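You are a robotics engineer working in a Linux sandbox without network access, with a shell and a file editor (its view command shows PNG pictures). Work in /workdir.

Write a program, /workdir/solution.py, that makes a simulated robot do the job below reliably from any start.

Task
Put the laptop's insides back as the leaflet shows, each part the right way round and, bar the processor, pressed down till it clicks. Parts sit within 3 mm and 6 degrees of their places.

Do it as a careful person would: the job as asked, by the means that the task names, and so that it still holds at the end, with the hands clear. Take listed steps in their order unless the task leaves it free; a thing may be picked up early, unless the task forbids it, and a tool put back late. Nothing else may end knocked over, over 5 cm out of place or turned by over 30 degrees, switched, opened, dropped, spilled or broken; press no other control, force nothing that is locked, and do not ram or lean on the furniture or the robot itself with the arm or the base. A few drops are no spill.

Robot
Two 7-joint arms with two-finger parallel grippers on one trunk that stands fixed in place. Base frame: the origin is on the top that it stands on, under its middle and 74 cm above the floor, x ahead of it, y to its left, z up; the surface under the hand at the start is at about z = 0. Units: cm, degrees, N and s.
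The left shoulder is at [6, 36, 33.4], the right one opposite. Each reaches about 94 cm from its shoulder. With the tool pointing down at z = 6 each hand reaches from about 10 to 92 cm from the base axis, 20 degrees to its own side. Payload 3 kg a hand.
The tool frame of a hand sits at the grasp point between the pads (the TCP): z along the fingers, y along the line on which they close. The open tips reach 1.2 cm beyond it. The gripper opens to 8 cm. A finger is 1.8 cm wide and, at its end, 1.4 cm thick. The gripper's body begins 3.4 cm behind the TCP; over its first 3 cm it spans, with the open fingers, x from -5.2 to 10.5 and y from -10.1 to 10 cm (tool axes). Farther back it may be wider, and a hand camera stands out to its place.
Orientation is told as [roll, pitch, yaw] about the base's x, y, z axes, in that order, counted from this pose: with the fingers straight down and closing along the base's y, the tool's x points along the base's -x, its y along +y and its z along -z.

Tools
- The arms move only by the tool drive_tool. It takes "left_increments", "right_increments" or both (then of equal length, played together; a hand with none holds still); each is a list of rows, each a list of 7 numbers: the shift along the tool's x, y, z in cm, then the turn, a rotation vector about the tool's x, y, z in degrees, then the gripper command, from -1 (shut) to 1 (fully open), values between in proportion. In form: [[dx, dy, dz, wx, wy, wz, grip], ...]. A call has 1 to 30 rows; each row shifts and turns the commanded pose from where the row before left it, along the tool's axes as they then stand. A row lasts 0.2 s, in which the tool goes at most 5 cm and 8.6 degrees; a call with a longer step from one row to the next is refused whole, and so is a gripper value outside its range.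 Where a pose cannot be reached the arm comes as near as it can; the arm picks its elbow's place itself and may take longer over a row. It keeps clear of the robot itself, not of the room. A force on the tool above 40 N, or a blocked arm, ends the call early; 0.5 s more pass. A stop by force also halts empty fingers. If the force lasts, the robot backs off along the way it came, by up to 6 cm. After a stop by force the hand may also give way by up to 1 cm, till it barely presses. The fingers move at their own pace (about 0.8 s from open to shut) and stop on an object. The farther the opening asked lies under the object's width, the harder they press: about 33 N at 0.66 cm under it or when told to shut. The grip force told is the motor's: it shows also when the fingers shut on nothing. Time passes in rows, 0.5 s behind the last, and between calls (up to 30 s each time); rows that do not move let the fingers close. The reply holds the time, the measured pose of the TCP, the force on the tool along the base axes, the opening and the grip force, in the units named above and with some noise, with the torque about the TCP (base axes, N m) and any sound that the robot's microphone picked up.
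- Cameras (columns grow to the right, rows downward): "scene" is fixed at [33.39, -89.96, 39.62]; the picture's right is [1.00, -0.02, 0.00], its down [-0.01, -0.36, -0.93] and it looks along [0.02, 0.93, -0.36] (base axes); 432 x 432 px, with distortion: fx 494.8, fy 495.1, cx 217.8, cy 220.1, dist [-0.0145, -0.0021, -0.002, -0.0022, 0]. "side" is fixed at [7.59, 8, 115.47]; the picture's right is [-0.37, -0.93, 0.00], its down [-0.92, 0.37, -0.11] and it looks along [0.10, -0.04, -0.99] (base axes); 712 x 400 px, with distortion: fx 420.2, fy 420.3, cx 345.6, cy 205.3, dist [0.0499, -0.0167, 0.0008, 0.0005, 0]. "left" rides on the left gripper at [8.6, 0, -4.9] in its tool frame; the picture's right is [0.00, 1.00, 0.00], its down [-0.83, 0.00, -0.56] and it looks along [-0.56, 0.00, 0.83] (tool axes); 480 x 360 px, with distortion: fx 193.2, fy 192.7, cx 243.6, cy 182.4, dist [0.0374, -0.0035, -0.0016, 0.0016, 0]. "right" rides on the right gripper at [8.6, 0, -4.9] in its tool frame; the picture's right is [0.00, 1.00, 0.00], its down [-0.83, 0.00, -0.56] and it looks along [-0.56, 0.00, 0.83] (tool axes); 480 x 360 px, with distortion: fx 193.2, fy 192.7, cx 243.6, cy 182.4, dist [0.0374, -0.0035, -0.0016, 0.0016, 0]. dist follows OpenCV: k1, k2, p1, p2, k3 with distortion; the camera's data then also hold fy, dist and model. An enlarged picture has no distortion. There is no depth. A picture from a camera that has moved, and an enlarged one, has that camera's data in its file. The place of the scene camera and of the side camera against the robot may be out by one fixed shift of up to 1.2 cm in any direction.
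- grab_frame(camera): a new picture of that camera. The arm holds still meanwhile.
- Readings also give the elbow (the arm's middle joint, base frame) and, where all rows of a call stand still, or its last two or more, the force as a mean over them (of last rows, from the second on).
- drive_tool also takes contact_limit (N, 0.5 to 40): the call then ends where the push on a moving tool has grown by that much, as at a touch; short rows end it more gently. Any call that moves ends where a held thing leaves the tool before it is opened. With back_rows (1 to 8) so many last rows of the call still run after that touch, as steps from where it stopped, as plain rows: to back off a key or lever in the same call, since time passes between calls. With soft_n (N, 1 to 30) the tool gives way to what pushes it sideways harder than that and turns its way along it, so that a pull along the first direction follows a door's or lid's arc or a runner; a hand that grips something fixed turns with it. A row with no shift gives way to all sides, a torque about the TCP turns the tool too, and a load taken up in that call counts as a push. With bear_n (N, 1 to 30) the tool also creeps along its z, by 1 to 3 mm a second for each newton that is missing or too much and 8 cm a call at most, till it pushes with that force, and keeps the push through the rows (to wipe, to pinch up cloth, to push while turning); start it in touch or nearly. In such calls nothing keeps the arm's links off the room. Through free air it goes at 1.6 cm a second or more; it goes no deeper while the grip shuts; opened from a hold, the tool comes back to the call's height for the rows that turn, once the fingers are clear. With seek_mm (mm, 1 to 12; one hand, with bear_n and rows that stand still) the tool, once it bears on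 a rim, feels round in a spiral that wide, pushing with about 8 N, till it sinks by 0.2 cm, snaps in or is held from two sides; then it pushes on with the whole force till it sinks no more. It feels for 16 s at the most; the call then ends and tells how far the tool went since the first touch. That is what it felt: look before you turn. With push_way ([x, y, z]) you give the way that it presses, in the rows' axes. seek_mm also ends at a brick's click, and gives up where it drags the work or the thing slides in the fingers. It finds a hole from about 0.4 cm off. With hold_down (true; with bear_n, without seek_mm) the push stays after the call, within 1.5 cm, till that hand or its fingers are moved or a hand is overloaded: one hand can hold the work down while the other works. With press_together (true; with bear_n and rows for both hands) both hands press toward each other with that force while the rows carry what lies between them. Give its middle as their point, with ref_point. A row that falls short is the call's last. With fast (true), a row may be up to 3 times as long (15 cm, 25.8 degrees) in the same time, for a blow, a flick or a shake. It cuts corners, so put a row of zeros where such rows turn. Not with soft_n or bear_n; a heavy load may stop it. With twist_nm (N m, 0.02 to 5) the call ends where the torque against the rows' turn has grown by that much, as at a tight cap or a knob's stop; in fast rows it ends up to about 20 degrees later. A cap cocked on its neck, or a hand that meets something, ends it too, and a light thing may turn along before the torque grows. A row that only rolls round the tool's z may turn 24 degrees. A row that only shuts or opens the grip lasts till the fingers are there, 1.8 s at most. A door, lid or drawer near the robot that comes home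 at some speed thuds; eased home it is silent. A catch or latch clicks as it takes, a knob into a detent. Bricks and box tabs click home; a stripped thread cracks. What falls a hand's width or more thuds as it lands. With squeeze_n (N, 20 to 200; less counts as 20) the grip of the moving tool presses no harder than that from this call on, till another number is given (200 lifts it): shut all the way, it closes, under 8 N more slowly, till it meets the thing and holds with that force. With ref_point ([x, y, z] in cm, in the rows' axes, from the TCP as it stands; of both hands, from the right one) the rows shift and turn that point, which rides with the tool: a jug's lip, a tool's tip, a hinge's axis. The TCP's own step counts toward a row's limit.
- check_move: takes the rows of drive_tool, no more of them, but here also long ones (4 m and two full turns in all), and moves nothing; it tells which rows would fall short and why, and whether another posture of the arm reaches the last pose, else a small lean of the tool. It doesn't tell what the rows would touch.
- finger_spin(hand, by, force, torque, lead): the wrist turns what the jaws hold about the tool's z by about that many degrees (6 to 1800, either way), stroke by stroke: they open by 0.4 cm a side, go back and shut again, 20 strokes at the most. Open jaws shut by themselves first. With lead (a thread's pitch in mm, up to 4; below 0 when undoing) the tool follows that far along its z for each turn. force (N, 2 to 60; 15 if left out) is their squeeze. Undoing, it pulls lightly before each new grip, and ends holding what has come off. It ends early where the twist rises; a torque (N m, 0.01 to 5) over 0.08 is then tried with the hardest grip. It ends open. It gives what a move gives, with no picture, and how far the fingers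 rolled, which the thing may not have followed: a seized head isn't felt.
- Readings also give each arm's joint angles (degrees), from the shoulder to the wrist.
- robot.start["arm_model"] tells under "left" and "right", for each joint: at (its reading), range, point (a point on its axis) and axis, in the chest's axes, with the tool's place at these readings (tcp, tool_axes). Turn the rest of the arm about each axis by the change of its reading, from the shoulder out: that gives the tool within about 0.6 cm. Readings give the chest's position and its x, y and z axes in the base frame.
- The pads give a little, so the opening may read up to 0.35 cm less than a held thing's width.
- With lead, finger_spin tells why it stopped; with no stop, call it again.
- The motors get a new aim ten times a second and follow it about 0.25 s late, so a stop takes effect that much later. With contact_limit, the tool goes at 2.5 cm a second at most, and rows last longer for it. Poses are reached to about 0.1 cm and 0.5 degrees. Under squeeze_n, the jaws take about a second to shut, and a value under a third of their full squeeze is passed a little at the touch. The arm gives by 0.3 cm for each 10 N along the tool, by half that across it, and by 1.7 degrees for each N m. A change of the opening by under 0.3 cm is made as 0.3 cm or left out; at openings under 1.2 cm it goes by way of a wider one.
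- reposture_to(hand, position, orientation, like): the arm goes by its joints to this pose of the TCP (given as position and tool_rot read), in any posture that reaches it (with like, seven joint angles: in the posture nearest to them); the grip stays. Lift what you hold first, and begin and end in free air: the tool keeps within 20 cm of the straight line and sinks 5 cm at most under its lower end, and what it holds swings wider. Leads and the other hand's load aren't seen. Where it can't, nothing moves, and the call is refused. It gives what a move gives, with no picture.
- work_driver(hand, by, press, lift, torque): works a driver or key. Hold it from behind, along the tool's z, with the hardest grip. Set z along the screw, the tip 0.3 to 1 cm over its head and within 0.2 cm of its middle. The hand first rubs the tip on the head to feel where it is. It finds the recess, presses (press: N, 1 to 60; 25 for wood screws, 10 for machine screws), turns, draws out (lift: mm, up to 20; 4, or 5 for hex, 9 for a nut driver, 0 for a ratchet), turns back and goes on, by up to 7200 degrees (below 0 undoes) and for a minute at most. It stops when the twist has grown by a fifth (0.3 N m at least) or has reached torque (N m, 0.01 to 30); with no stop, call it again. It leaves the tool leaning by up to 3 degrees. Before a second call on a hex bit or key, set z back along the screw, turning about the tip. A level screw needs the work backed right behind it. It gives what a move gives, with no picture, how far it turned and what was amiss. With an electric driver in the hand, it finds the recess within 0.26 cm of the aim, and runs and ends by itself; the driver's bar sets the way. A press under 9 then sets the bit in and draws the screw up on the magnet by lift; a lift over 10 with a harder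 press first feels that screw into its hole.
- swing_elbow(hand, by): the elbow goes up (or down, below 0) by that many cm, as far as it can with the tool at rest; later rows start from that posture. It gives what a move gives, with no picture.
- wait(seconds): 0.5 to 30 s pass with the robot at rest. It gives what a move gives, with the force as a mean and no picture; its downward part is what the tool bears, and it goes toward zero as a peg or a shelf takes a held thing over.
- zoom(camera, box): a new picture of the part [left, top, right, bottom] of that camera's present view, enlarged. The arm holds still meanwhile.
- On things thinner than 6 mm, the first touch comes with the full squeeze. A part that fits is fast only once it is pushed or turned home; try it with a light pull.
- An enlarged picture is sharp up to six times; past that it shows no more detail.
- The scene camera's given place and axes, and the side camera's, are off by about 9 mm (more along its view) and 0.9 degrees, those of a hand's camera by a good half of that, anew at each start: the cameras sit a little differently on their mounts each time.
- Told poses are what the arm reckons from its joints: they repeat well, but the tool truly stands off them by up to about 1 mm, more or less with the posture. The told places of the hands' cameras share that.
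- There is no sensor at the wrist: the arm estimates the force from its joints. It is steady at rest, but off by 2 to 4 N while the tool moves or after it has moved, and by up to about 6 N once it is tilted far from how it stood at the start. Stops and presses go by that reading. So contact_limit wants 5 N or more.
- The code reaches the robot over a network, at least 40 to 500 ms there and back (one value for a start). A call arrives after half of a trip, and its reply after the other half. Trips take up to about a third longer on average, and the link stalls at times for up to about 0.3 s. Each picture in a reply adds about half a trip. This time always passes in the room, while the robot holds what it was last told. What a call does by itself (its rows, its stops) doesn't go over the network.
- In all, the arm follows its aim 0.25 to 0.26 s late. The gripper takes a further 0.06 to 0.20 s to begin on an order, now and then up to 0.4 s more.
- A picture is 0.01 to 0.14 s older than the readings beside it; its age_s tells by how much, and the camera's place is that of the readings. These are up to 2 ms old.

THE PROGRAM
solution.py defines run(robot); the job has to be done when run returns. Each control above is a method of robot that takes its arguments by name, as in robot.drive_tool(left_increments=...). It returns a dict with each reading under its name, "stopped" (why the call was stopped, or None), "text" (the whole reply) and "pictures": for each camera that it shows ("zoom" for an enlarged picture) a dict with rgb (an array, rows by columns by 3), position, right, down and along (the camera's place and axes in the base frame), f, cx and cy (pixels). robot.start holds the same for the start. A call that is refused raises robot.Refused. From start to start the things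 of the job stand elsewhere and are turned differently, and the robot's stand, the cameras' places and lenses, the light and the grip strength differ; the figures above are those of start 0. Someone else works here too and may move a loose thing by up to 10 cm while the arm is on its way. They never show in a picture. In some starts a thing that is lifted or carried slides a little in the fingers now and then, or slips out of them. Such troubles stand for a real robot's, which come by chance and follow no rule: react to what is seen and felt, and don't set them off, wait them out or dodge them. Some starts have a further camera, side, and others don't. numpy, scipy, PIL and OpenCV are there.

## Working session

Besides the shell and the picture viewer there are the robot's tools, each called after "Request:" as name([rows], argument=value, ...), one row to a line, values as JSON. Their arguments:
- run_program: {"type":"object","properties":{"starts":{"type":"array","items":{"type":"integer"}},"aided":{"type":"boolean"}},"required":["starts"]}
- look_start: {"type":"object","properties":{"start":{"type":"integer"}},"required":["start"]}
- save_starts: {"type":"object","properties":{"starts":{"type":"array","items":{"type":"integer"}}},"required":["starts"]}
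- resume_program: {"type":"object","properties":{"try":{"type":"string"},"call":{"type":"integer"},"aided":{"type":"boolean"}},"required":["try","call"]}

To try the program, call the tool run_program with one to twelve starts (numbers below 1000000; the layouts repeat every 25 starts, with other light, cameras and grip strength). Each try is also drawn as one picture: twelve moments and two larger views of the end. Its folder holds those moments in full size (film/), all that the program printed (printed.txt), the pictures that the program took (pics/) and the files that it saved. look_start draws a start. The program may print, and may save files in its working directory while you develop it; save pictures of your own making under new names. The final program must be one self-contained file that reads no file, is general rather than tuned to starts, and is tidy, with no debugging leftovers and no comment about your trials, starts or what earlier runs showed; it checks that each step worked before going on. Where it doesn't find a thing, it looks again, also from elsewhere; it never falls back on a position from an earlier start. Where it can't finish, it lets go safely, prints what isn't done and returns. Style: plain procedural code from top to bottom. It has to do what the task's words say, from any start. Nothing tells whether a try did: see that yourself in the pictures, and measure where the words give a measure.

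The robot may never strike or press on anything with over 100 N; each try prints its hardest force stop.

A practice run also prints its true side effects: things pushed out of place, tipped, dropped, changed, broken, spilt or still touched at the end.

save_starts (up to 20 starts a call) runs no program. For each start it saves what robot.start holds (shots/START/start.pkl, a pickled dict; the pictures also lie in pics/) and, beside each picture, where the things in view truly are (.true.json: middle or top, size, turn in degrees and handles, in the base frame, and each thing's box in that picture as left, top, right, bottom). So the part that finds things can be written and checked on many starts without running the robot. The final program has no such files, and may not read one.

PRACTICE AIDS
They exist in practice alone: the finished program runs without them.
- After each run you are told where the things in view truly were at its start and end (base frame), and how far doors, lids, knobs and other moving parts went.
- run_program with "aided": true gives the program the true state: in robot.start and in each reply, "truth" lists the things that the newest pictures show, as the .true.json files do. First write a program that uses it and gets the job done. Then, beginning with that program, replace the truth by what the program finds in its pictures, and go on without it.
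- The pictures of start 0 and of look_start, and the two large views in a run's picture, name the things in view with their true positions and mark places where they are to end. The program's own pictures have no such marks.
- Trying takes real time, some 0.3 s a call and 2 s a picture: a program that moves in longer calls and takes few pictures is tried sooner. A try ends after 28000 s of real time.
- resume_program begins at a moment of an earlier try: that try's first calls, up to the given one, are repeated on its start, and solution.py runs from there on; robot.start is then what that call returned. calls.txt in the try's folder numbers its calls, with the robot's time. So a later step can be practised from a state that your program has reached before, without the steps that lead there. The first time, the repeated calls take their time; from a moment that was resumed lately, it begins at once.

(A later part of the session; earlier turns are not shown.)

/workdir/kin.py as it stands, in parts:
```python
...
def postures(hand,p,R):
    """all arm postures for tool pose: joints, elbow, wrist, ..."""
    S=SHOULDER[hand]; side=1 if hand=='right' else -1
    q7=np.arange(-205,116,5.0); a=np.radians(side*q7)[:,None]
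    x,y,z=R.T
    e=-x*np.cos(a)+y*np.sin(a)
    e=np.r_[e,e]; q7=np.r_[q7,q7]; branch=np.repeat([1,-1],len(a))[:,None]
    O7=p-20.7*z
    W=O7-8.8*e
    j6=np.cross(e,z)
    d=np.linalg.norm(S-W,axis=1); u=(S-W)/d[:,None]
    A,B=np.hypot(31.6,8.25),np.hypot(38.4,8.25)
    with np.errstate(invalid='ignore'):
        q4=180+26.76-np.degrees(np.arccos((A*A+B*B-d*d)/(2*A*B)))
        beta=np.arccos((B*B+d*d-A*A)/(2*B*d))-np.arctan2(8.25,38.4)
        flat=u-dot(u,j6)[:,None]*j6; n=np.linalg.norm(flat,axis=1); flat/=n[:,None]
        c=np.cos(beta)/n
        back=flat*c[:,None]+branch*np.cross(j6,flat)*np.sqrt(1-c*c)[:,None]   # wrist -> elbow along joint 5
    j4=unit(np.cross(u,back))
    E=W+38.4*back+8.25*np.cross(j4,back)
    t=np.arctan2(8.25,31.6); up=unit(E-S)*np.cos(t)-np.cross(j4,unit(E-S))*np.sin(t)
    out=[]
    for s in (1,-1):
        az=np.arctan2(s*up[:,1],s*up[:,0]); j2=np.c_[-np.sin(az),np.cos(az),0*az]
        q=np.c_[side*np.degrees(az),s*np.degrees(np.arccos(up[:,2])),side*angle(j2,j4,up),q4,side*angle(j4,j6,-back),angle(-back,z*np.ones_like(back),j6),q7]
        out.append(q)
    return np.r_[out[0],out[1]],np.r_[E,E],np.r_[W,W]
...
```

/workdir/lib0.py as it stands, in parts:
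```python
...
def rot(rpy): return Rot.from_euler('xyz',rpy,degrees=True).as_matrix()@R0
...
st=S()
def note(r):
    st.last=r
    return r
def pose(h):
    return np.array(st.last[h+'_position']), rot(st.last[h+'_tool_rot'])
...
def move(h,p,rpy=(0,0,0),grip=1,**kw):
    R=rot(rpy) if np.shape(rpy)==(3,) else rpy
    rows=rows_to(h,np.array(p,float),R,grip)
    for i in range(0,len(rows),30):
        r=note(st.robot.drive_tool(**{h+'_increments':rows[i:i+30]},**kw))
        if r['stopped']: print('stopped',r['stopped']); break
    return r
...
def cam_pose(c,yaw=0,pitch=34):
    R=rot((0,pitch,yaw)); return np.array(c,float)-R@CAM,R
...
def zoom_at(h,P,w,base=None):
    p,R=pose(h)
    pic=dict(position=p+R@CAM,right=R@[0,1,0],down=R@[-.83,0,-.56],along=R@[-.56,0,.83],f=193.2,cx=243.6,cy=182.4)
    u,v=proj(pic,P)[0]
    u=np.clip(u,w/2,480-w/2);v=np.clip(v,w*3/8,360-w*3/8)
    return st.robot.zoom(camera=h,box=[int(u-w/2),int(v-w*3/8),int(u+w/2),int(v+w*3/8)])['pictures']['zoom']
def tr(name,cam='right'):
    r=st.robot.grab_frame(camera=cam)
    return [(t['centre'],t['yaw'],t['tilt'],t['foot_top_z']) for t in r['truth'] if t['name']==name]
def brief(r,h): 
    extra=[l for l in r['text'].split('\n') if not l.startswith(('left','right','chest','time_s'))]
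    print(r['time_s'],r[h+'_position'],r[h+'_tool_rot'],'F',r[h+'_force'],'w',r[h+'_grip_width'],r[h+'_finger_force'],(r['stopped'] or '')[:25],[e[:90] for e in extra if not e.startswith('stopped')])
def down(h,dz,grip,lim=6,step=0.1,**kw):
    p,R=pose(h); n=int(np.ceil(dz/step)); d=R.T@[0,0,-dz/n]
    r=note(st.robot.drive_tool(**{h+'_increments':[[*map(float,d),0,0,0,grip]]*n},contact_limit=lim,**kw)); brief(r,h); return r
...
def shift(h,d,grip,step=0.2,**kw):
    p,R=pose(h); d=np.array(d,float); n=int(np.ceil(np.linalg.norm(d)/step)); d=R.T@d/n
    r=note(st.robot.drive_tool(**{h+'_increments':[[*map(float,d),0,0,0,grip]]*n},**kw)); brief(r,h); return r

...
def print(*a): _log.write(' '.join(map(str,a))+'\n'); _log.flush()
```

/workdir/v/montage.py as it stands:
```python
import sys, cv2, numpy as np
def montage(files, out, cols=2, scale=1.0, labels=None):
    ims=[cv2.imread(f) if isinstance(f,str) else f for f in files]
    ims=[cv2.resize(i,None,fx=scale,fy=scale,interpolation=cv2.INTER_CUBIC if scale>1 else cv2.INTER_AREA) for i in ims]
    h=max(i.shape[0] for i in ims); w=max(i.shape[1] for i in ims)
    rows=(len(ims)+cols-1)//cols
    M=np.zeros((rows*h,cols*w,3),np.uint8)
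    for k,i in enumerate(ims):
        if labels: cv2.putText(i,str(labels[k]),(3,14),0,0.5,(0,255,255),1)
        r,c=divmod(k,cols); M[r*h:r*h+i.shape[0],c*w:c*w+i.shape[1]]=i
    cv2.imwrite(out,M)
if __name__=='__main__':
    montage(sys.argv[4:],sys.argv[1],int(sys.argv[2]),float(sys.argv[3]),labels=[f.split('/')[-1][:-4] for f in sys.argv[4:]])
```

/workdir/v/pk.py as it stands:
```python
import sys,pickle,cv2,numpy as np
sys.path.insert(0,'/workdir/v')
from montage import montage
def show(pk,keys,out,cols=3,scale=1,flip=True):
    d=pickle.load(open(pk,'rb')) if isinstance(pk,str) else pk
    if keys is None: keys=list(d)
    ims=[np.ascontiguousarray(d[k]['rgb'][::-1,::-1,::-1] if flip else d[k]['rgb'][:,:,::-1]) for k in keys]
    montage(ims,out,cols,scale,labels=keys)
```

View /workdir/pics/m1.png

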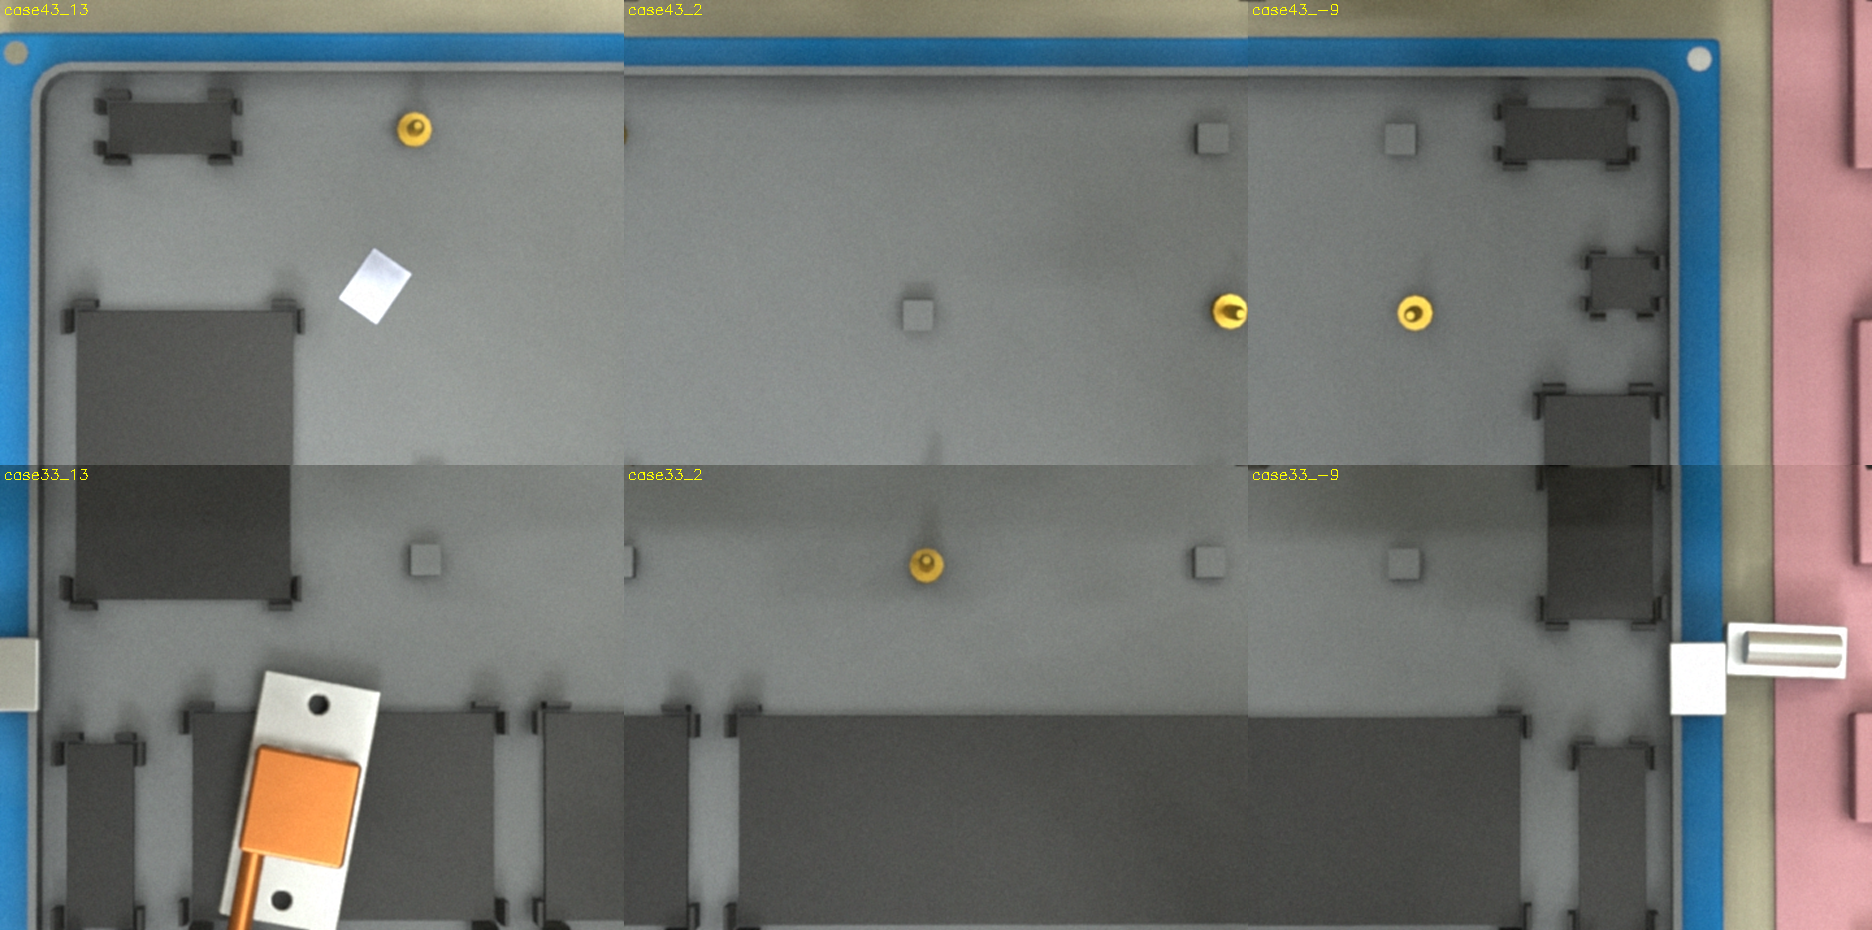

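View /workdir/pics/m2.png

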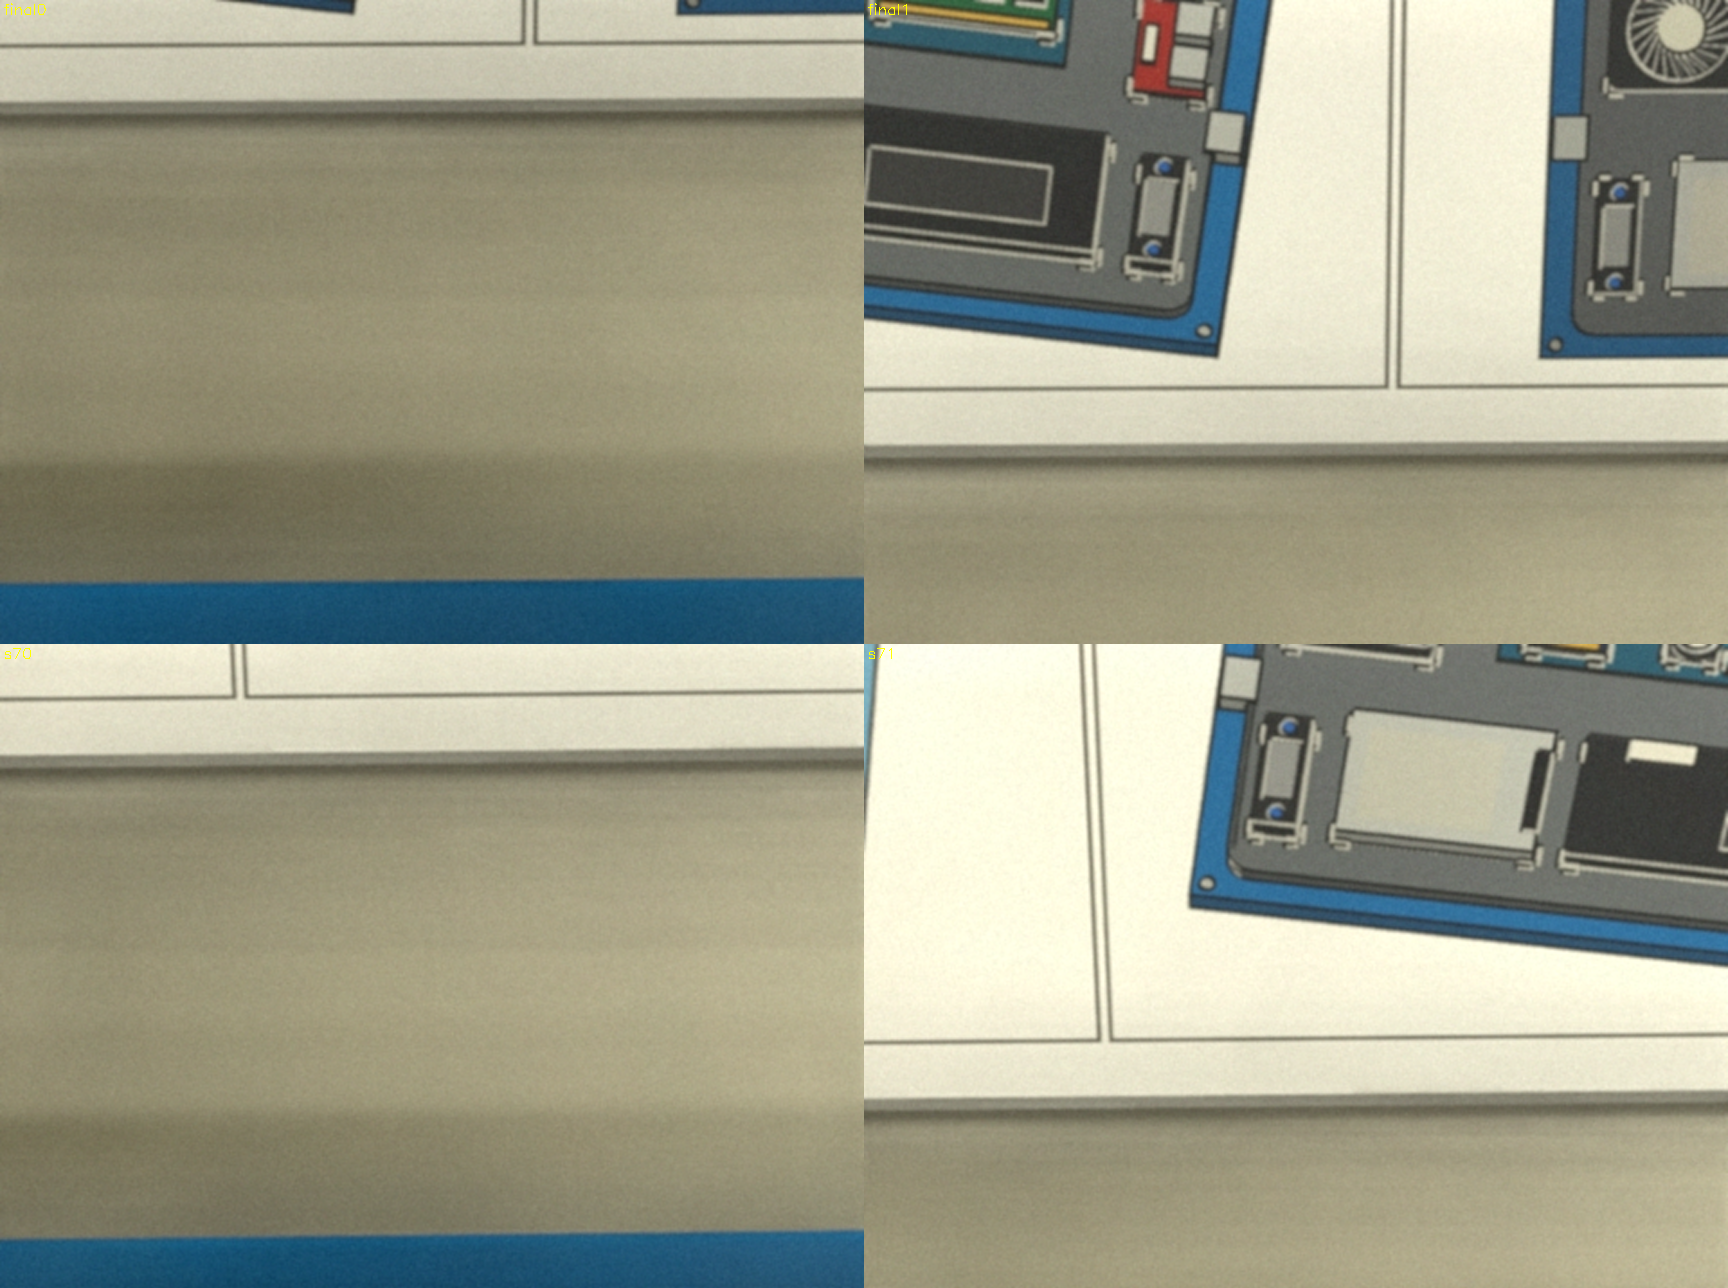

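```bash
cd /workdir; cat > /tmp/t.py <<'E'
import json,glob,pickle,numpy as np
for n in range(25):
    T={}
    for f in glob.glob(f'shots/{n}/pics/*.true.json'):
        for t in json.load(open(f))['things']: T[(t['name'],tuple(t['centre']))]=t
    p=[t for t in T.values() if t['name']=='processor']
    m=[t['centre'] for t in T.values() if t['name']=='memory stick']
    print(n,len(T),[(t['centre'],t['yaw'],t['tilt']) for t in p],'| tilted>12:',[(t['name'][:9],t['tilt']) for t in T.values() if t['tilt']>12 and t['name']!='processor'])
E
python3 /tmp/t.py; cat ex1.py
```

```text
0 16 [([22.9, -0.1, 0.8], -69.0, 15)] | tilted>12: [('port boar', 15)]
1 16 [([37.9, -2.5, 1.1], 0.0, 0)] | tilted>12: [('lid hinge', 21), ('power jac', 73)]
2 16 [([42.4, -31.4, 1.0], 97.0, 1)] | tilted>12: [('flat batt', 14), ('port boar', 20), ('radio car', 21)]
3 16 [([41.5, -10.5, 1.1], 5.0, 0)] | tilted>12: [('coin cell', 37)]
4 16 [([25.6, -20.7, 1.1], -116.0, 1)] | tilted>12: [('lid hinge', 25)]
5 16 [([34.4, -19.4, 1.1], 171.0, 0)] | tilted>12: [('heat sink', 90)]
6 16 [([22.6, -23.1, 0.8], -50.0, 14)] | tilted>12: [('speaker', 20)]
7 16 [([53.1, -38.4, 0.3], -61.0, 3)] | tilted>12: [('coin cell', 21)]
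8 16 [([34.5, -11.6, 1.1], 153.0, 0)] | tilted>12: [('speaker', 20), ('lid hinge', 21)]
9 16 [([41.8, 11.4, 1.1], -125.0, 0)] | tilted>12: [('speaker', 24)]
10 16 [([18.0, -5.1, 0.2], 148.0, 0)] | tilted>12: [('speaker', 23), ('lid hinge', 16), ('power jac', 75)]
11 16 [([50.6, -18.6, 0.2], -99.0, 0)] | tilted>12: [('speaker', 21), ('speaker', 20), ('port boar', 15)]
12 16 [([29.9, -13.5, 1.1], 58.0, 4)] | tilted>12: [('port boar', 19)]
13 16 [([15.4, -24.5, 0.2], 74.0, 0)] | tilted>12: []
14 16 [([37.3, -55.6, 0.7], -10.0, 12)] | tilted>12: [('speaker', 22), ('lid hinge', 33)]
15 16 [([34.5, -4.7, 1.1], -131.0, 0)] | tilted>12: [('port boar', 14)]
16 16 [([41.6, -30.8, 1.0], -103.0, 0)] | tilted>12: [('memory st', 15)]
17 16 [([24.7, -25.2, 1.1], -156.0, 2)] | tilted>12: [('speaker', 22)]
18 16 [([28.5, -24.4, 0.9], 5.0, 15)] | tilted>12: []
19 16 [([40.3, -0.9, 1.1], 61.0, 0)] | tilted>12: [('speaker', 21)]
20 16 [([34.1, -17.0, 1.1], -78.0, 0)] | tilted>12: [('radio car', 17)]
21 16 [([5.8, -16.3, 0.2], 94.0, 0)] | tilted>12: [('speaker', 23), ('power jac', 29)]
22 16 [([19.5, -11.6, 0.2], 2.0, 0)] | tilted>12: [('lid hinge', 107)]
23 16 [([50.0, -42.2, 0.9], -73.0, 18)] | tilted>12: [('speaker', 22), ('port boar', 16)]
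24 16 [([31.0, -32.7, 1.1], 77.0, 2)] | tilted>12: [('speaker', 24)]
def run(robot):
    st.robot=robot; note(robot.start)
    out={}
    t=[t for t in robot.start['truth'] if t['name']=='processor'][0]
    c=np.array(t['centre'])
    r=move('left',[40,45,30])
    h='right'
    move(h,[40,-5,20])
    R=rot((0,0,0))
    u=np.array([4.7,1.9,0]);u/=np.linalg.norm(u)
    move(h,[c[0]-.2,c[1],5],R,-1); move(h,[c[0]-.2,c[1],3],R,-1)
    down(h,1,-1,lim=5,step=0.05)
    F0=np.array(note(robot.wait(seconds=0.5))[h+'_force'])
    def reg(want):
        e=want-(np.array(st.last[h+'_force'])-F0)
        d=-e/24; n=np.linalg.norm(d)
        if n>0.5: d*=0.5/n
        p,R=pose(h)
        return note(robot.drive_tool(right_increments=[[*map(float,R.T@d/3),0,0,0,-1]]*3))
    for i in range(3): reg(np.array([0,0,25.]))
    last=0
    for i in range(75):
        p,_=pose(h)
        if p[1]>13.2: u=np.array([1.,0,0])
        r=reg(np.array([0,0,26.])-u*22)
        if r['stopped']: brief(r,h); break
        r=note(robot.wait(seconds=8))
        if i%4==0: brief(r,h); print(tr('processor'))
    reg(np.array([0,0,15.]));reg(np.array([0,0,5.]));shift(h,[-0.5,0,4],-1,step=1)
    move(h,*cam_pose([46,13,15]))
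    out['a']=zoom_at(h,[46,13,1],110)
    pickle.dump(out,open('ex1.pkl','wb'))
```

```bash
cd /workdir; tail -8 runs/019_start9/log.txt; tail -8 runs/019_start9/calls.txt | cut -c1-200; python3 -c "
import sys; sys.path.insert(0,'v')
from pk import show
show('runs/019_start9/ex1.pkl',None,'pics/m1.png',1,1.3)"
```

```text
[([45.5, 12.8, 1.1], -128.0, 0, [0.9, 1.2])]
681.8 [46.3, 13.2, 2.45] [0.7, 0.2, 0.7] F [-21.3, 2.5, 24.5] w 0.0 22.8  []
[([45.5, 12.8, 1.1], -128.0, 0, [0.9, 1.2])]
722.7 [46.3, 13.21, 2.44] [0.6, 0.2, 0.7] F [-24.5, -2.3, 28.3] w 0.0 22.6  []
[([45.5, 12.8, 1.1], -128.0, 0, [0.9, 1.2])]
763.9 [46.3, 13.2, 2.45] [0.7, 0.2, 0.7] F [-21.3, 2.6, 24.6] w 0.0 22.6  []
[([45.5, 12.8, 1.1], -128.0, 0, [0.9, 1.2])]
789.2 [45.67, 12.71, 5.83] [0.4, -0.1, 0.4] F [-1.3, 0.6, -2.7] w 0.0 23.1  []
176 774.5 s wait
177 775.9 s drive_tool
178 784.6 s wait
179 786.1 s drive_tool
180 787.4 s drive_tool
181 789.2 s drive_tool
182 791.0 s drive_tool
183 791.2 s zoom
```

View /workdir/pics/m1.png

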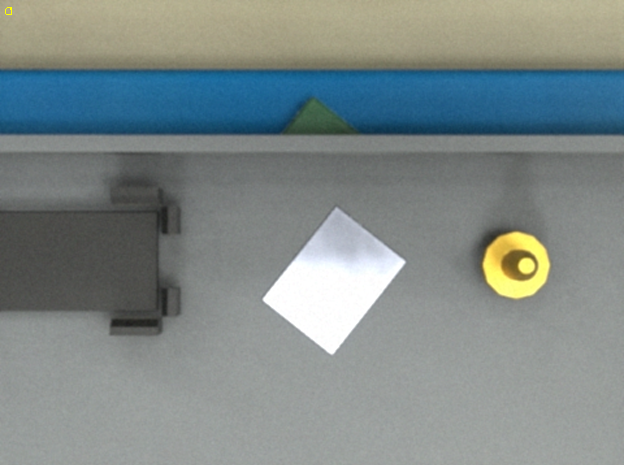

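```bash
cd /workdir; cat > ex1.py <<'E'
def run(robot):
    st.robot=robot; note(robot.start)
    out={}
    h='right'
    R=rot((0,8,0))
    edge=np.array([-0.9,0,1.2])
    u=np.array([1.,0,0])
    c=np.array([45.0,12.8,1.25])-R@edge
    move(h,c+[0,0,3],R,-1); move(h,c+[0,0,0.5],R,-1)
    down(h,1,-1,lim=5,step=0.05)
    F0=np.zeros(3)
    def reg(want):
        e=want-(np.array(st.last[h+'_force'])-F0)
        d=-e/24; n=np.linalg.norm(d)
        if n>0.5: d*=0.5/n
        p,R=pose(h)
        return note(robot.drive_tool(right_increments=[[*map(float,R.T@d/3),0,0,0,-1]]*3))
    for i in range(3): reg(np.array([0,0,25.]))
    for i in range(40):
        r=reg(np.array([0,0,26.])-u*22)
        if r['stopped']: brief(r,h); break
        r=note(robot.wait(seconds=8))
        if i%3==0: brief(r,h); print(tr('processor'))
    reg(np.array([0,0,15.]));reg(np.array([0,0,5.]));shift(h,[-0.5,0,4],-1,step=1)
    move(h,*cam_pose([46,13,15]))
    out['a']=zoom_at(h,[46,13,1],110)
    pickle.dump(out,open('ex1.pkl','wb'))
E
cat lib0.py ex1.py > solution.py
```

```text
(no output)
```

Request:
resume_program(try="019_start9", call=183, aided=true)

```text
start 9: the program ran to its end; ended at 1220 s after 105 calls; force stops 0; side effects: none; picture: runs/020_start9/film.png
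truly, at the start (base frame, cm): processor middle [41.8, 11.4, 1.1], turned -125.0 degrees; main board middle [45.9, 33.5, 1.7], turned -90.0 degrees; cooling fan middle [21.8, 34.6, 1.1], turned 158.0 degrees; hard drive middle [44.1, 52.3, 0.4], turned -131.0 degrees; flat battery middle [51.2, -36.0, 0.7], turned -118.0 degrees; speaker middle [40.0, -18.9, 1.1], turned -90.0 degrees; speaker middle [38.9, -22.7, 1.4], turned -90.0 degrees; lid hinge middle [41.0, -46.2, 0.6], turned -173.0 degrees; lid hinge middle [34.5, -15.0, 0.8], turned -92.0 degrees; power jack middle [31.1, 51.0, 0.6], turned -22.0 degrees; port board middle [36.2, -30.1, 1.0], turned -75.0 degrees; memory stick middle [24.6, -20.0, 1.0], turned -90.0 degrees; memory stick middle [24.6, -30.2, 1.0], turned -90.0 degrees; radio card middle [31.4, -25.0, 1.0], turned -90.0 degrees; coin cell middle [27.7, -37.1, 0.4], turned -108.0 degrees; heat sink middle [26.4, 14.0, 1.3], turned -11.0 degrees
truly, at the end (base frame, cm): processor middle [46.2, 12.8, 1.1], turned -131.0 degrees; main board middle [45.9, 33.5, 1.7], turned -90.0 degrees; cooling fan middle [21.8, 34.6, 1.1], turned 158.0 degrees; hard drive middle [44.1, 52.3, 0.4], turned -131.0 degrees; flat battery middle [51.2, -36.0, 0.7], turned -118.0 degrees; speaker middle [40.0, -18.9, 1.1], turned -90.0 degrees; speaker middle [38.9, -22.7, 1.4], turned -90.0 degrees; lid hinge middle [41.0, -46.2, 0.6], turned -173.0 degrees; lid hinge middle [34.5, -15.0, 0.8], turned -92.0 degrees; power jack middle [31.1, 51.0, 0.6], turned -22.0 degrees; port board middle [36.2, -30.1, 1.0], turned -75.0 degrees; memory stick middle [24.6, -20.0, 1.0], turned -90.0 degrees; memory stick middle [24.6, -30.2, 1.0], turned -90.0 degrees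; radio card middle [31.4, -25.0, 1.0], turned -90.0 degrees; coin cell middle [27.7, -37.1, 0.4], turned -108.0 degrees; heat sink middle [26.4, 14.0, 1.3], turned -11.0 degrees
```

```bash
cd /workdir; v/last; d=$(ls -d runs/* | tail -1); python3 -c "
import sys; sys.path.insert(0,'v')
from pk import show
show('$d/ex1.pkl',None,'pics/m1.png',1,1.3)"
```

```text
797.1 [44.24, 12.79, 2.58] [-0.1, 8.3, 0.0] F [-1.6, 0.7, -0.5] w 0.0 22.8 stopped in row 12 (right  []
811.3 [44.24, 12.8, 2.54] [0.1, 7.7, 0.0] F [-13.5, -5.2, 28.0] w 0.0 22.5  []
[([45.5, 12.8, 1.1], -128.0, 0, [0.9, 1.2])]
842.3 [44.39, 12.8, 2.55] [0.2, 8.1, 0.3] F [-21.6, -1.0, 27.0] w 0.0 22.6  []
[([45.7, 12.8, 1.1], -129.0, 0, [0.9, 1.2])]
873.4 [44.57, 12.82, 2.55] [0.2, 8.1, 0.3] F [-23.0, -2.2, 29.5] w 0.0 22.6  []
[([45.8, 12.8, 1.1], -129.0, 1, [0.9, 1.3])]
904.3 [44.74, 12.81, 2.55] [0.3, 8.1, 0.3] F [-20.8, 0.1, 26.4] w 0.0 22.2  []
[([46.0, 12.8, 1.1], -129.0, 1, [0.9, 1.3])]
935.2 [44.91, 12.82, 2.56] [0.3, 8.1, 0.3] F [-20.8, 0.1, 26.4] w 0.0 22.8  []
[([46.1, 12.8, 1.1], -129.0, 1, [0.9, 1.3])]
966.0 [45.01, 12.83, 2.55] [0.3, 8.1, 0.3] F [-19.9, 1.2, 24.0] w 0.0 22.5  []
[([46.2, 12.8, 1.1], -129.0, 1, [0.8, 1.3])]
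996.8 [45.04, 12.84, 2.55] [0.2, 8.2, 0.3] F [-23.2, -1.4, 27.4] w 0.0 22.9  []
[([46.2, 12.8, 1.1], -130.0, 1, [0.8, 1.3])]
1027.7 [45.06, 12.84, 2.55] [0.3, 8.1, 0.3] F [-21.0, 2.4, 25.8] w 0.0 22.2  []
[([46.2, 12.8, 1.1], -130.0, 1, [0.8, 1.3])]
1058.5 [45.1, 12.82, 2.57] [0.2, 8.2, 0.3] F [-23.3, -1.5, 27.3] w 0.0 22.9  []
[([46.2, 12.8, 1.1], -130.0, 1, [0.8, 1.3])]
1089.5 [45.12, 12.82, 2.57] [0.3, 8.1, 0.3] F [-20.1, 1.2, 23.8] w 0.0 23.0  []
[([46.2, 12.8, 1.1], -130.0, 1, [0.8, 1.3])]
1120.3 [45.13, 12.84, 2.54] [0.3, 8.1, 0.3] F [-20.9, 0.2, 26.2] w 0.0 22.3  []
[([46.2, 12.8, 1.1], -130.0, 1, [0.8, 1.3])]
1151.2 [45.17, 12.85, 2.54] [0.2, 8.2, 0.3] F [-23.2, -1.5, 27.1] w 0.0 23.0  []
[([46.2, 12.8, 1.1], -131.0, 1, [0.9, 1.3])]
1182.0 [45.19, 12.84, 2.55] [0.2, 8.2, 0.3] F [-23.5, -1.8, 27.1] w 0.0 23.0  []
[([46.2, 12.8, 1.1], -131.0, 1, [0.9, 1.3])]
1212.9 [45.21, 12.83, 2.55] [0.3, 8.1, 0.3] F [-21.2, 2.1, 25.6] w 0.0 23.0  []
[([46.2, 12.8, 1.1], -131.0, 1, [0.9, 1.3])]
1217.8 [44.58, 12.42, 6.02] [0.0, 8.1, -0.1] F [-1.7, 0.9, -1.8] w 0.0 22.8  []
```

View /workdir/pics/m1.png

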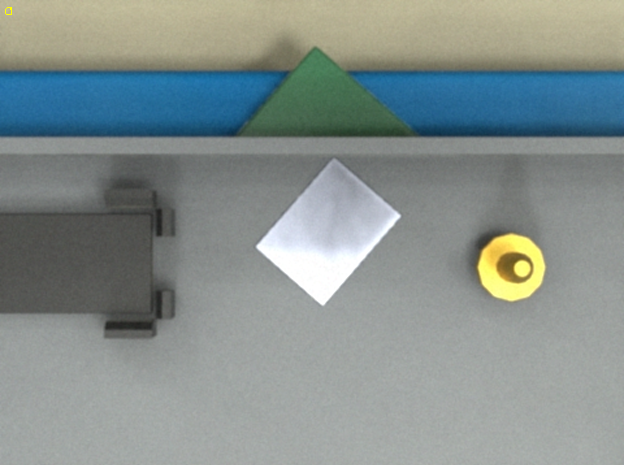

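```bash
cd /workdir; cat > ex1.py <<'E'
def run(robot):
    st.robot=robot; note(robot.start)
    out={}
    h='right'
    F0=np.zeros(3)
    def reg(want,grip=-1):
        e=want-(np.array(st.last[h+'_force'])-F0)
        d=-e/26; n=np.linalg.norm(d)
        if n>0.4: d*=0.4/n
        p,R=pose(h)
        return note(robot.drive_tool(right_increments=[[*map(float,R.T@d/3),0,0,0,grip]]*3))
    R=rot((0,-8,0))
    edge=np.array([0.9,0,1.2])
    u=np.array([1.,0,0])
    for y in (11.0,13.05):
        c=np.array([47.95,y,1.2])-R@edge
        move(h,c+[0,0,3],R,-1); move(h,c+[0,0,0.5],R,-1)
        down(h,1,-1,lim=5,step=0.05)
        for f in (5,5,20,35,35,35,20,5,5): brief(reg(np.array([0,0,f])),h)
        if y==11: shift(h,[0,0,3],-1,step=1)
    for i in range(3): reg(np.array([0,0,27.]))
    for i in range(14):
        r=reg(np.array([0,0,27.])-u*25)
        if r['stopped']: brief(r,h); break
        r=note(robot.wait(seconds=5))
        brief(r,h); print(tr('processor'))
    reg(np.array([0,0,15.]));reg(np.array([0,0,5.]));reg(np.array([0,0,0.]));shift(h,[0,0,4],-1,step=1)
    move(h,*cam_pose([46,13,15]))
    out['a']=zoom_at(h,[46,13,1],110)
    pickle.dump(out,open('ex1.pkl','wb'))
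E
cat lib0.py ex1.py > solution.py; tail -1 runs/020_start9/calls.txt
```

```text
288 1219.7 s zoom
```

Request:
resume_program(try="020_start9", call=288, aided=true)

```text
start 9: the program ran to its end; ended at 1363 s after 71 calls; force stops 1, the hardest at 40 N; side effects: none; picture: runs/021_start9/film.png
truly, at the start (base frame, cm): processor middle [41.8, 11.4, 1.1], turned -125.0 degrees; main board middle [45.9, 33.5, 1.7], turned -90.0 degrees; cooling fan middle [21.8, 34.6, 1.1], turned 158.0 degrees; hard drive middle [44.1, 52.3, 0.4], turned -131.0 degrees; flat battery middle [51.2, -36.0, 0.7], turned -118.0 degrees; speaker middle [40.0, -18.9, 1.1], turned -90.0 degrees; speaker middle [38.9, -22.7, 1.4], turned -90.0 degrees; lid hinge middle [41.0, -46.2, 0.6], turned -173.0 degrees; lid hinge middle [34.5, -15.0, 0.8], turned -92.0 degrees; power jack middle [31.1, 51.0, 0.6], turned -22.0 degrees; port board middle [36.2, -30.1, 1.0], turned -75.0 degrees; memory stick middle [24.6, -20.0, 1.0], turned -90.0 degrees; memory stick middle [24.6, -30.2, 1.0], turned -90.0 degrees; radio card middle [31.4, -25.0, 1.0], turned -90.0 degrees; coin cell middle [27.7, -37.1, 0.4], turned -108.0 degrees; heat sink middle [26.4, 14.0, 1.3], turned -11.0 degrees
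truly, at the end (base frame, cm): processor middle [46.4, 12.8, 1.1], turned -132.0 degrees; main board middle [45.9, 33.5, 1.7], turned -90.0 degrees; cooling fan middle [21.8, 34.6, 1.1], turned 158.0 degrees; hard drive middle [44.1, 52.3, 0.4], turned -131.0 degrees; flat battery middle [51.2, -36.0, 0.7], turned -118.0 degrees; speaker middle [40.0, -18.9, 1.1], turned -90.0 degrees; speaker middle [38.9, -22.7, 1.4], turned -90.0 degrees; lid hinge middle [41.0, -46.2, 0.6], turned -173.0 degrees; lid hinge middle [34.5, -15.0, 0.8], turned -92.0 degrees; power jack middle [31.1, 51.0, 0.6], turned -22.0 degrees; port board middle [36.2, -30.1, 1.0], turned -75.0 degrees; memory stick middle [24.6, -20.0, 1.0], turned -90.0 degrees; memory stick middle [24.6, -30.2, 1.0], turned -90.0 degrees; radio card middle [31.4, -25.0, 1.0], turned -90.0 degrees; coin cell middle [27.7, -37.1, 0.4], turned -108.0 degrees; heat sink middle [26.4, 14.0, 1.3], turned -11.0 degrees
```

```bash
cd /workdir; v/last; d=$(ls -d runs/* | tail -1); python3 -c "
import sys; sys.path.insert(0,'v')
from pk import show
show('$d/ex1.pkl',None,'pics/m1.png',1,1.3)"
```

```text
1226.6 [48.59, 11.03, 2.5] [-0.1, -8.3, -0.2] F [-1.3, -0.6, 0.3] w 0.0 22.9 stopped in row 15 (right  []
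1227.9 [48.59, 11.03, 2.46] [-0.1, -8.3, -0.1] F [-2.0, -1.7, 3.4] w 0.0 22.9  []
1229.3 [48.59, 11.03, 2.46] [0.0, -8.4, -0.2] F [0.2, -0.5, 3.0] w 0.0 23.4  []
1230.7 [48.6, 11.05, 2.38] [0.2, -8.3, -0.2] F [-2.0, -0.9, 10.0] w 0.0 22.5  []
1232.0 [48.6, 11.05, 2.36] [0.3, -8.4, -0.2] F [-1.6, -2.2, 16.3] w 0.0 22.5  []
1233.4 [48.6, 11.05, 2.36] [0.3, -8.3, -0.2] F [-4.5, -5.6, 25.1] w 0.0 22.5  []
1234.8 [48.59, 11.05, 2.36] [0.5, -8.5, -0.2] F [-1.6, -3.0, 28.9] w 0.0 22.4  []
1236.2 [48.59, 11.05, 2.37] [0.7, -8.7, -0.2] F [2.5, 2.9, 20.8] w 0.0 23.0  []
1237.6 [48.59, 11.04, 2.37] [0.6, -8.6, -0.2] F [2.6, 4.6, 13.0] w 0.0 22.6  []
1239.0 [48.58, 11.04, 2.39] [0.4, -8.5, -0.4] F [2.5, 1.6, 9.2] w 0.0 22.3  []
1240.3 [48.36, 10.81, 4.73] [-0.2, -8.3, -0.1] F [0.1, -2.0, -0.8] w 0.0 22.5  []
1245.9 [48.63, 13.06, 2.51] [0.2, -8.3, 0.4] F [0.5, -1.1, 1.8] w 0.0 22.8 stopped in row 14 (right  []
1247.2 [48.63, 13.06, 2.5] [0.2, -8.3, 0.4] F [0.3, -1.6, 3.9] w 0.0 22.5  []
1248.6 [48.64, 13.05, 2.5] [0.2, -8.3, 0.4] F [-0.3, 0.7, 3.9] w 0.0 23.0  []
1250.0 [48.65, 13.04, 2.48] [0.2, -8.2, 0.4] F [-2.5, -4.1, 12.6] w 0.0 22.5  []
1251.4 [48.65, 13.05, 2.47] [0.4, -8.3, 0.4] F [-2.8, -4.0, 19.7] w 0.0 23.2  []
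1252.8 [48.65, 13.05, 2.46] [0.5, -8.3, 0.4] F [-3.1, -5.9, 27.0] w 0.0 22.6  []
1254.2 [48.65, 13.05, 2.46] [0.7, -8.4, 0.4] F [-2.3, -2.0, 29.3] w 0.0 22.3  []
1255.5 [48.64, 13.04, 2.47] [0.8, -8.6, 0.3] F [1.9, 1.7, 22.1] w 0.0 22.9  []
1256.9 [48.64, 13.03, 2.48] [0.8, -8.6, 0.2] F [4.6, 5.3, 13.6] w 0.0 23.0  []
1258.4 [48.64, 13.03, 2.49] [0.5, -8.4, 0.3] F [1.6, 2.5, 10.1] w 0.0 22.8  []
1269.9 [48.68, 13.04, 2.47] [0.6, -8.1, 0.5] F [-9.2, -3.3, 29.2] w 0.0 23.4  []
[([46.2, 12.8, 1.1], -131.0, 1, [0.9, 1.3])]
1277.5 [48.72, 13.06, 2.46] [0.5, -7.8, 0.4] F [-15.7, -3.0, 28.8] w 0.0 23.2  []
[([46.3, 12.8, 1.1], -131.0, 1, [0.8, 1.3])]
1285.0 [48.9, 13.04, 2.46] [0.6, -7.7, 0.4] F [-18.2, 1.5, 27.0] w 0.0 22.6  []
[([46.3, 12.8, 1.1], -132.0, 1, [0.8, 1.3])]
1292.5 [49.3, 13.02, 2.46] [0.6, -7.8, 0.4] F [-16.7, -0.8, 24.4] w 0.0 23.0  []
[([46.4, 12.8, 1.1], -132.0, 1, [0.8, 1.3])]
1300.1 [50.04, 12.31, 1.35] [-0.1, -8.0, 0.2] F [-8.9, -5.3, 8.9] w 0.0 22.6  []
[([46.4, 12.8, 1.1], -132.0, 1, [0.8, 1.3])]
1307.6 [50.08, 12.35, 1.34] [0.0, -7.8, 0.3] F [-14.6, -5.6, 15.3] w 0.0 22.6  []
[([46.4, 12.8, 1.1], -132.0, 1, [0.8, 1.3])]
1315.2 [50.08, 12.35, 1.34] [0.0, -7.7, 0.4] F [-19.4, -5.7, 21.6] w 0.0 23.1  []
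[([46.4, 12.8, 1.1], -132.0, 1, [0.8, 1.3])]
1322.7 [50.11, 12.33, 1.34] [0.2, -7.5, 0.5] F [-23.5, -2.8, 24.8] w 0.0 22.4  []
[([46.4, 12.8, 1.1], -132.0, 1, [0.8, 1.3])]
1330.2 [50.12, 12.33, 1.34] [0.2, -7.4, 0.5] F [-26.6, -3.4, 27.3] w 0.0 22.1  []
[([46.4, 12.8, 1.1], -132.0, 1, [0.8, 1.3])]
1337.7 [50.12, 12.33, 1.34] [0.3, -7.5, 0.5] F [-24.4, 0.5, 25.9] w 0.0 22.9  []
[([46.4, 12.8, 1.1], -132.0, 1, [0.8, 1.3])]
1345.2 [50.13, 12.33, 1.34] [0.3, -7.5, 0.5] F [-24.3, 0.5, 25.8] w 0.0 22.6  []
[([46.4, 12.8, 1.1], -132.0, 1, [0.8, 1.3])]
1352.8 [50.13, 12.33, 1.34] [0.3, -7.6, 0.5] F [-24.3, 0.6, 25.8] w 0.0 22.6  []
[([46.4, 12.8, 1.1], -132.0, 1, [0.8, 1.3])]
1354.5 [50.15, 12.31, 1.34] [0.1, -7.2, 0.5] F [-1.4, -1.3, 3.6] w 0.03 0.6 stopped in row 3 (right h ['stops so far: 1, the hardest at 40 N']
1360.4 [50.0, 12.23, 5.34] [0.2, -7.4, 0.5] F [0.1, 0.7, -0.9] w 0.0 0.1  ['stops so far: 1, the hardest at 40 N']
```

View /workdir/pics/m1.png

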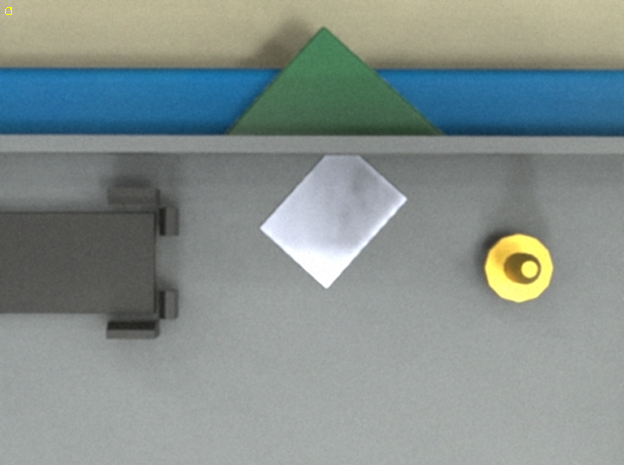

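```bash
cd /workdir
python3 - <<'E'
import pickle,numpy as np
s=pickle.load(open('shots/0/start.pkl','rb'))['arm_model']['right']
P=np.array(s['point']);A=np.array(s['axis'])
S,E,W=P[0],P[3],P[4]
print('E-S along j3',(E-S)@A[2],'perp',(E-S)-((E-S)@A[2])*A[2], np.cross(A[3],A[2]))
print('W-E along j5',(W-E)@A[4],'perp',(W-E)-((W-E)@A[4])*A[4], np.cross(A[3],A[4]))
print(np.degrees(np.arccos(A[2]@A[4])))
E
```

```text
E-S along j3 31.609586 perp [ 7.01465116  4.09870571 -1.44279838] [ 0.85008478  0.4969219  -0.17455572]
W-E along j5 38.394999999999996 perp [4.382289  2.4531485 6.5410365] [-0.53147495 -0.29700104 -0.79325274]
117.44739841716294
```

```bash
cd /workdir; sed -i 's/(2\*B\*d))-np.arctan2(8.25,38.4)/(2*B*d))+np.arctan2(8.25,38.4)/; s/E=W+38.4\*back+8.25\*np.cross/E=W+38.4*back-8.25*np.cross/' kin.py; python3 kin.py
python3 -c "
import sys; sys.path.insert(0,'v')
from pk import show
import pickle
d=pickle.load(open('runs/006_start9/ex1.pkl','rb'))
show(d,['main board1_top','main board1_0','main board1_60','main board1_-180'],'pics/m1.png',2,2)
print([(k,round(d[k]['f']),[round(float(x),1) for x in d[k]['position']]) for k in d if k.startswith('main')])"
```

```text
[26.0, 10.1, 4.3, 117.4, -1.0, 52.6, 30.7]
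[[ 3.070e+01  1.000e+01 -6.000e-01  1.175e+02  1.000e-01  5.250e+01
   3.000e+01  1.780e+01 -2.910e+01  6.310e+01]
 [ 3.020e+01  1.407e+02 -1.799e+02  1.175e+02  1.799e+02  1.568e+02
   3.000e+01  2.880e+01 -2.270e+01  1.420e+01]
 [-1.493e+02 -1.000e+01  1.794e+02  1.175e+02  1.000e-01  5.250e+01
   3.000e+01  1.780e+01 -2.910e+01  6.310e+01]
 [-1.498e+02 -1.407e+02  1.000e-01  1.175e+02  1.799e+02  1.568e+02
   3.000e+01  2.880e+01 -2.270e+01  1.420e+01]]
[5.2, -10.3, 4.4, 143.7, 1.1, 46.5, 8.8]
[[-168.2   10.2  177.7  143.7   -0.6   46.6   10.     8.5   35.8   66. ]
 [   9.3  153.   179.8  143.7 -179.4  170.7   10.    27.4   32.5    9. ]
 [  11.8  -10.2   -2.3  143.7   -0.6   46.6   10.     8.5   35.8   66. ]
 [-170.7 -153.    -0.2  143.7 -179.4  170.7   10.    27.4   32.5    9. ]]
[31.3, 2.9, 8.5, 123.5, -14.5, 42.8, 49.6]
[[  19.6    3.    20.3  123.4  -15.3   42.9   50.    13.9  -30.1   64.5]
 [  16.   137.3  156.   123.4 -164.7  150.1   50.    31.   -25.3   15.3]
 [-160.4   -3.  -159.7  123.4  -15.3   42.9   50.    13.9  -30.1   64.5]
 [-164.  -137.3  -24.   123.4 -164.7  150.1   50.    31.   -25.3   15.3]]
[('main board1_top', 345, [45.9, 33.6, 19.9]), ('main board1_0', 346, [32.5, 33.4, 14.1]), ('main board1_60', 346, [39.1, 22.1, 13.9]), ('main board1_-90', 346, [45.8, 46.7, 13.9]), ('main board1_-180', 348, [59.2, 33.5, 13.9])]
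```

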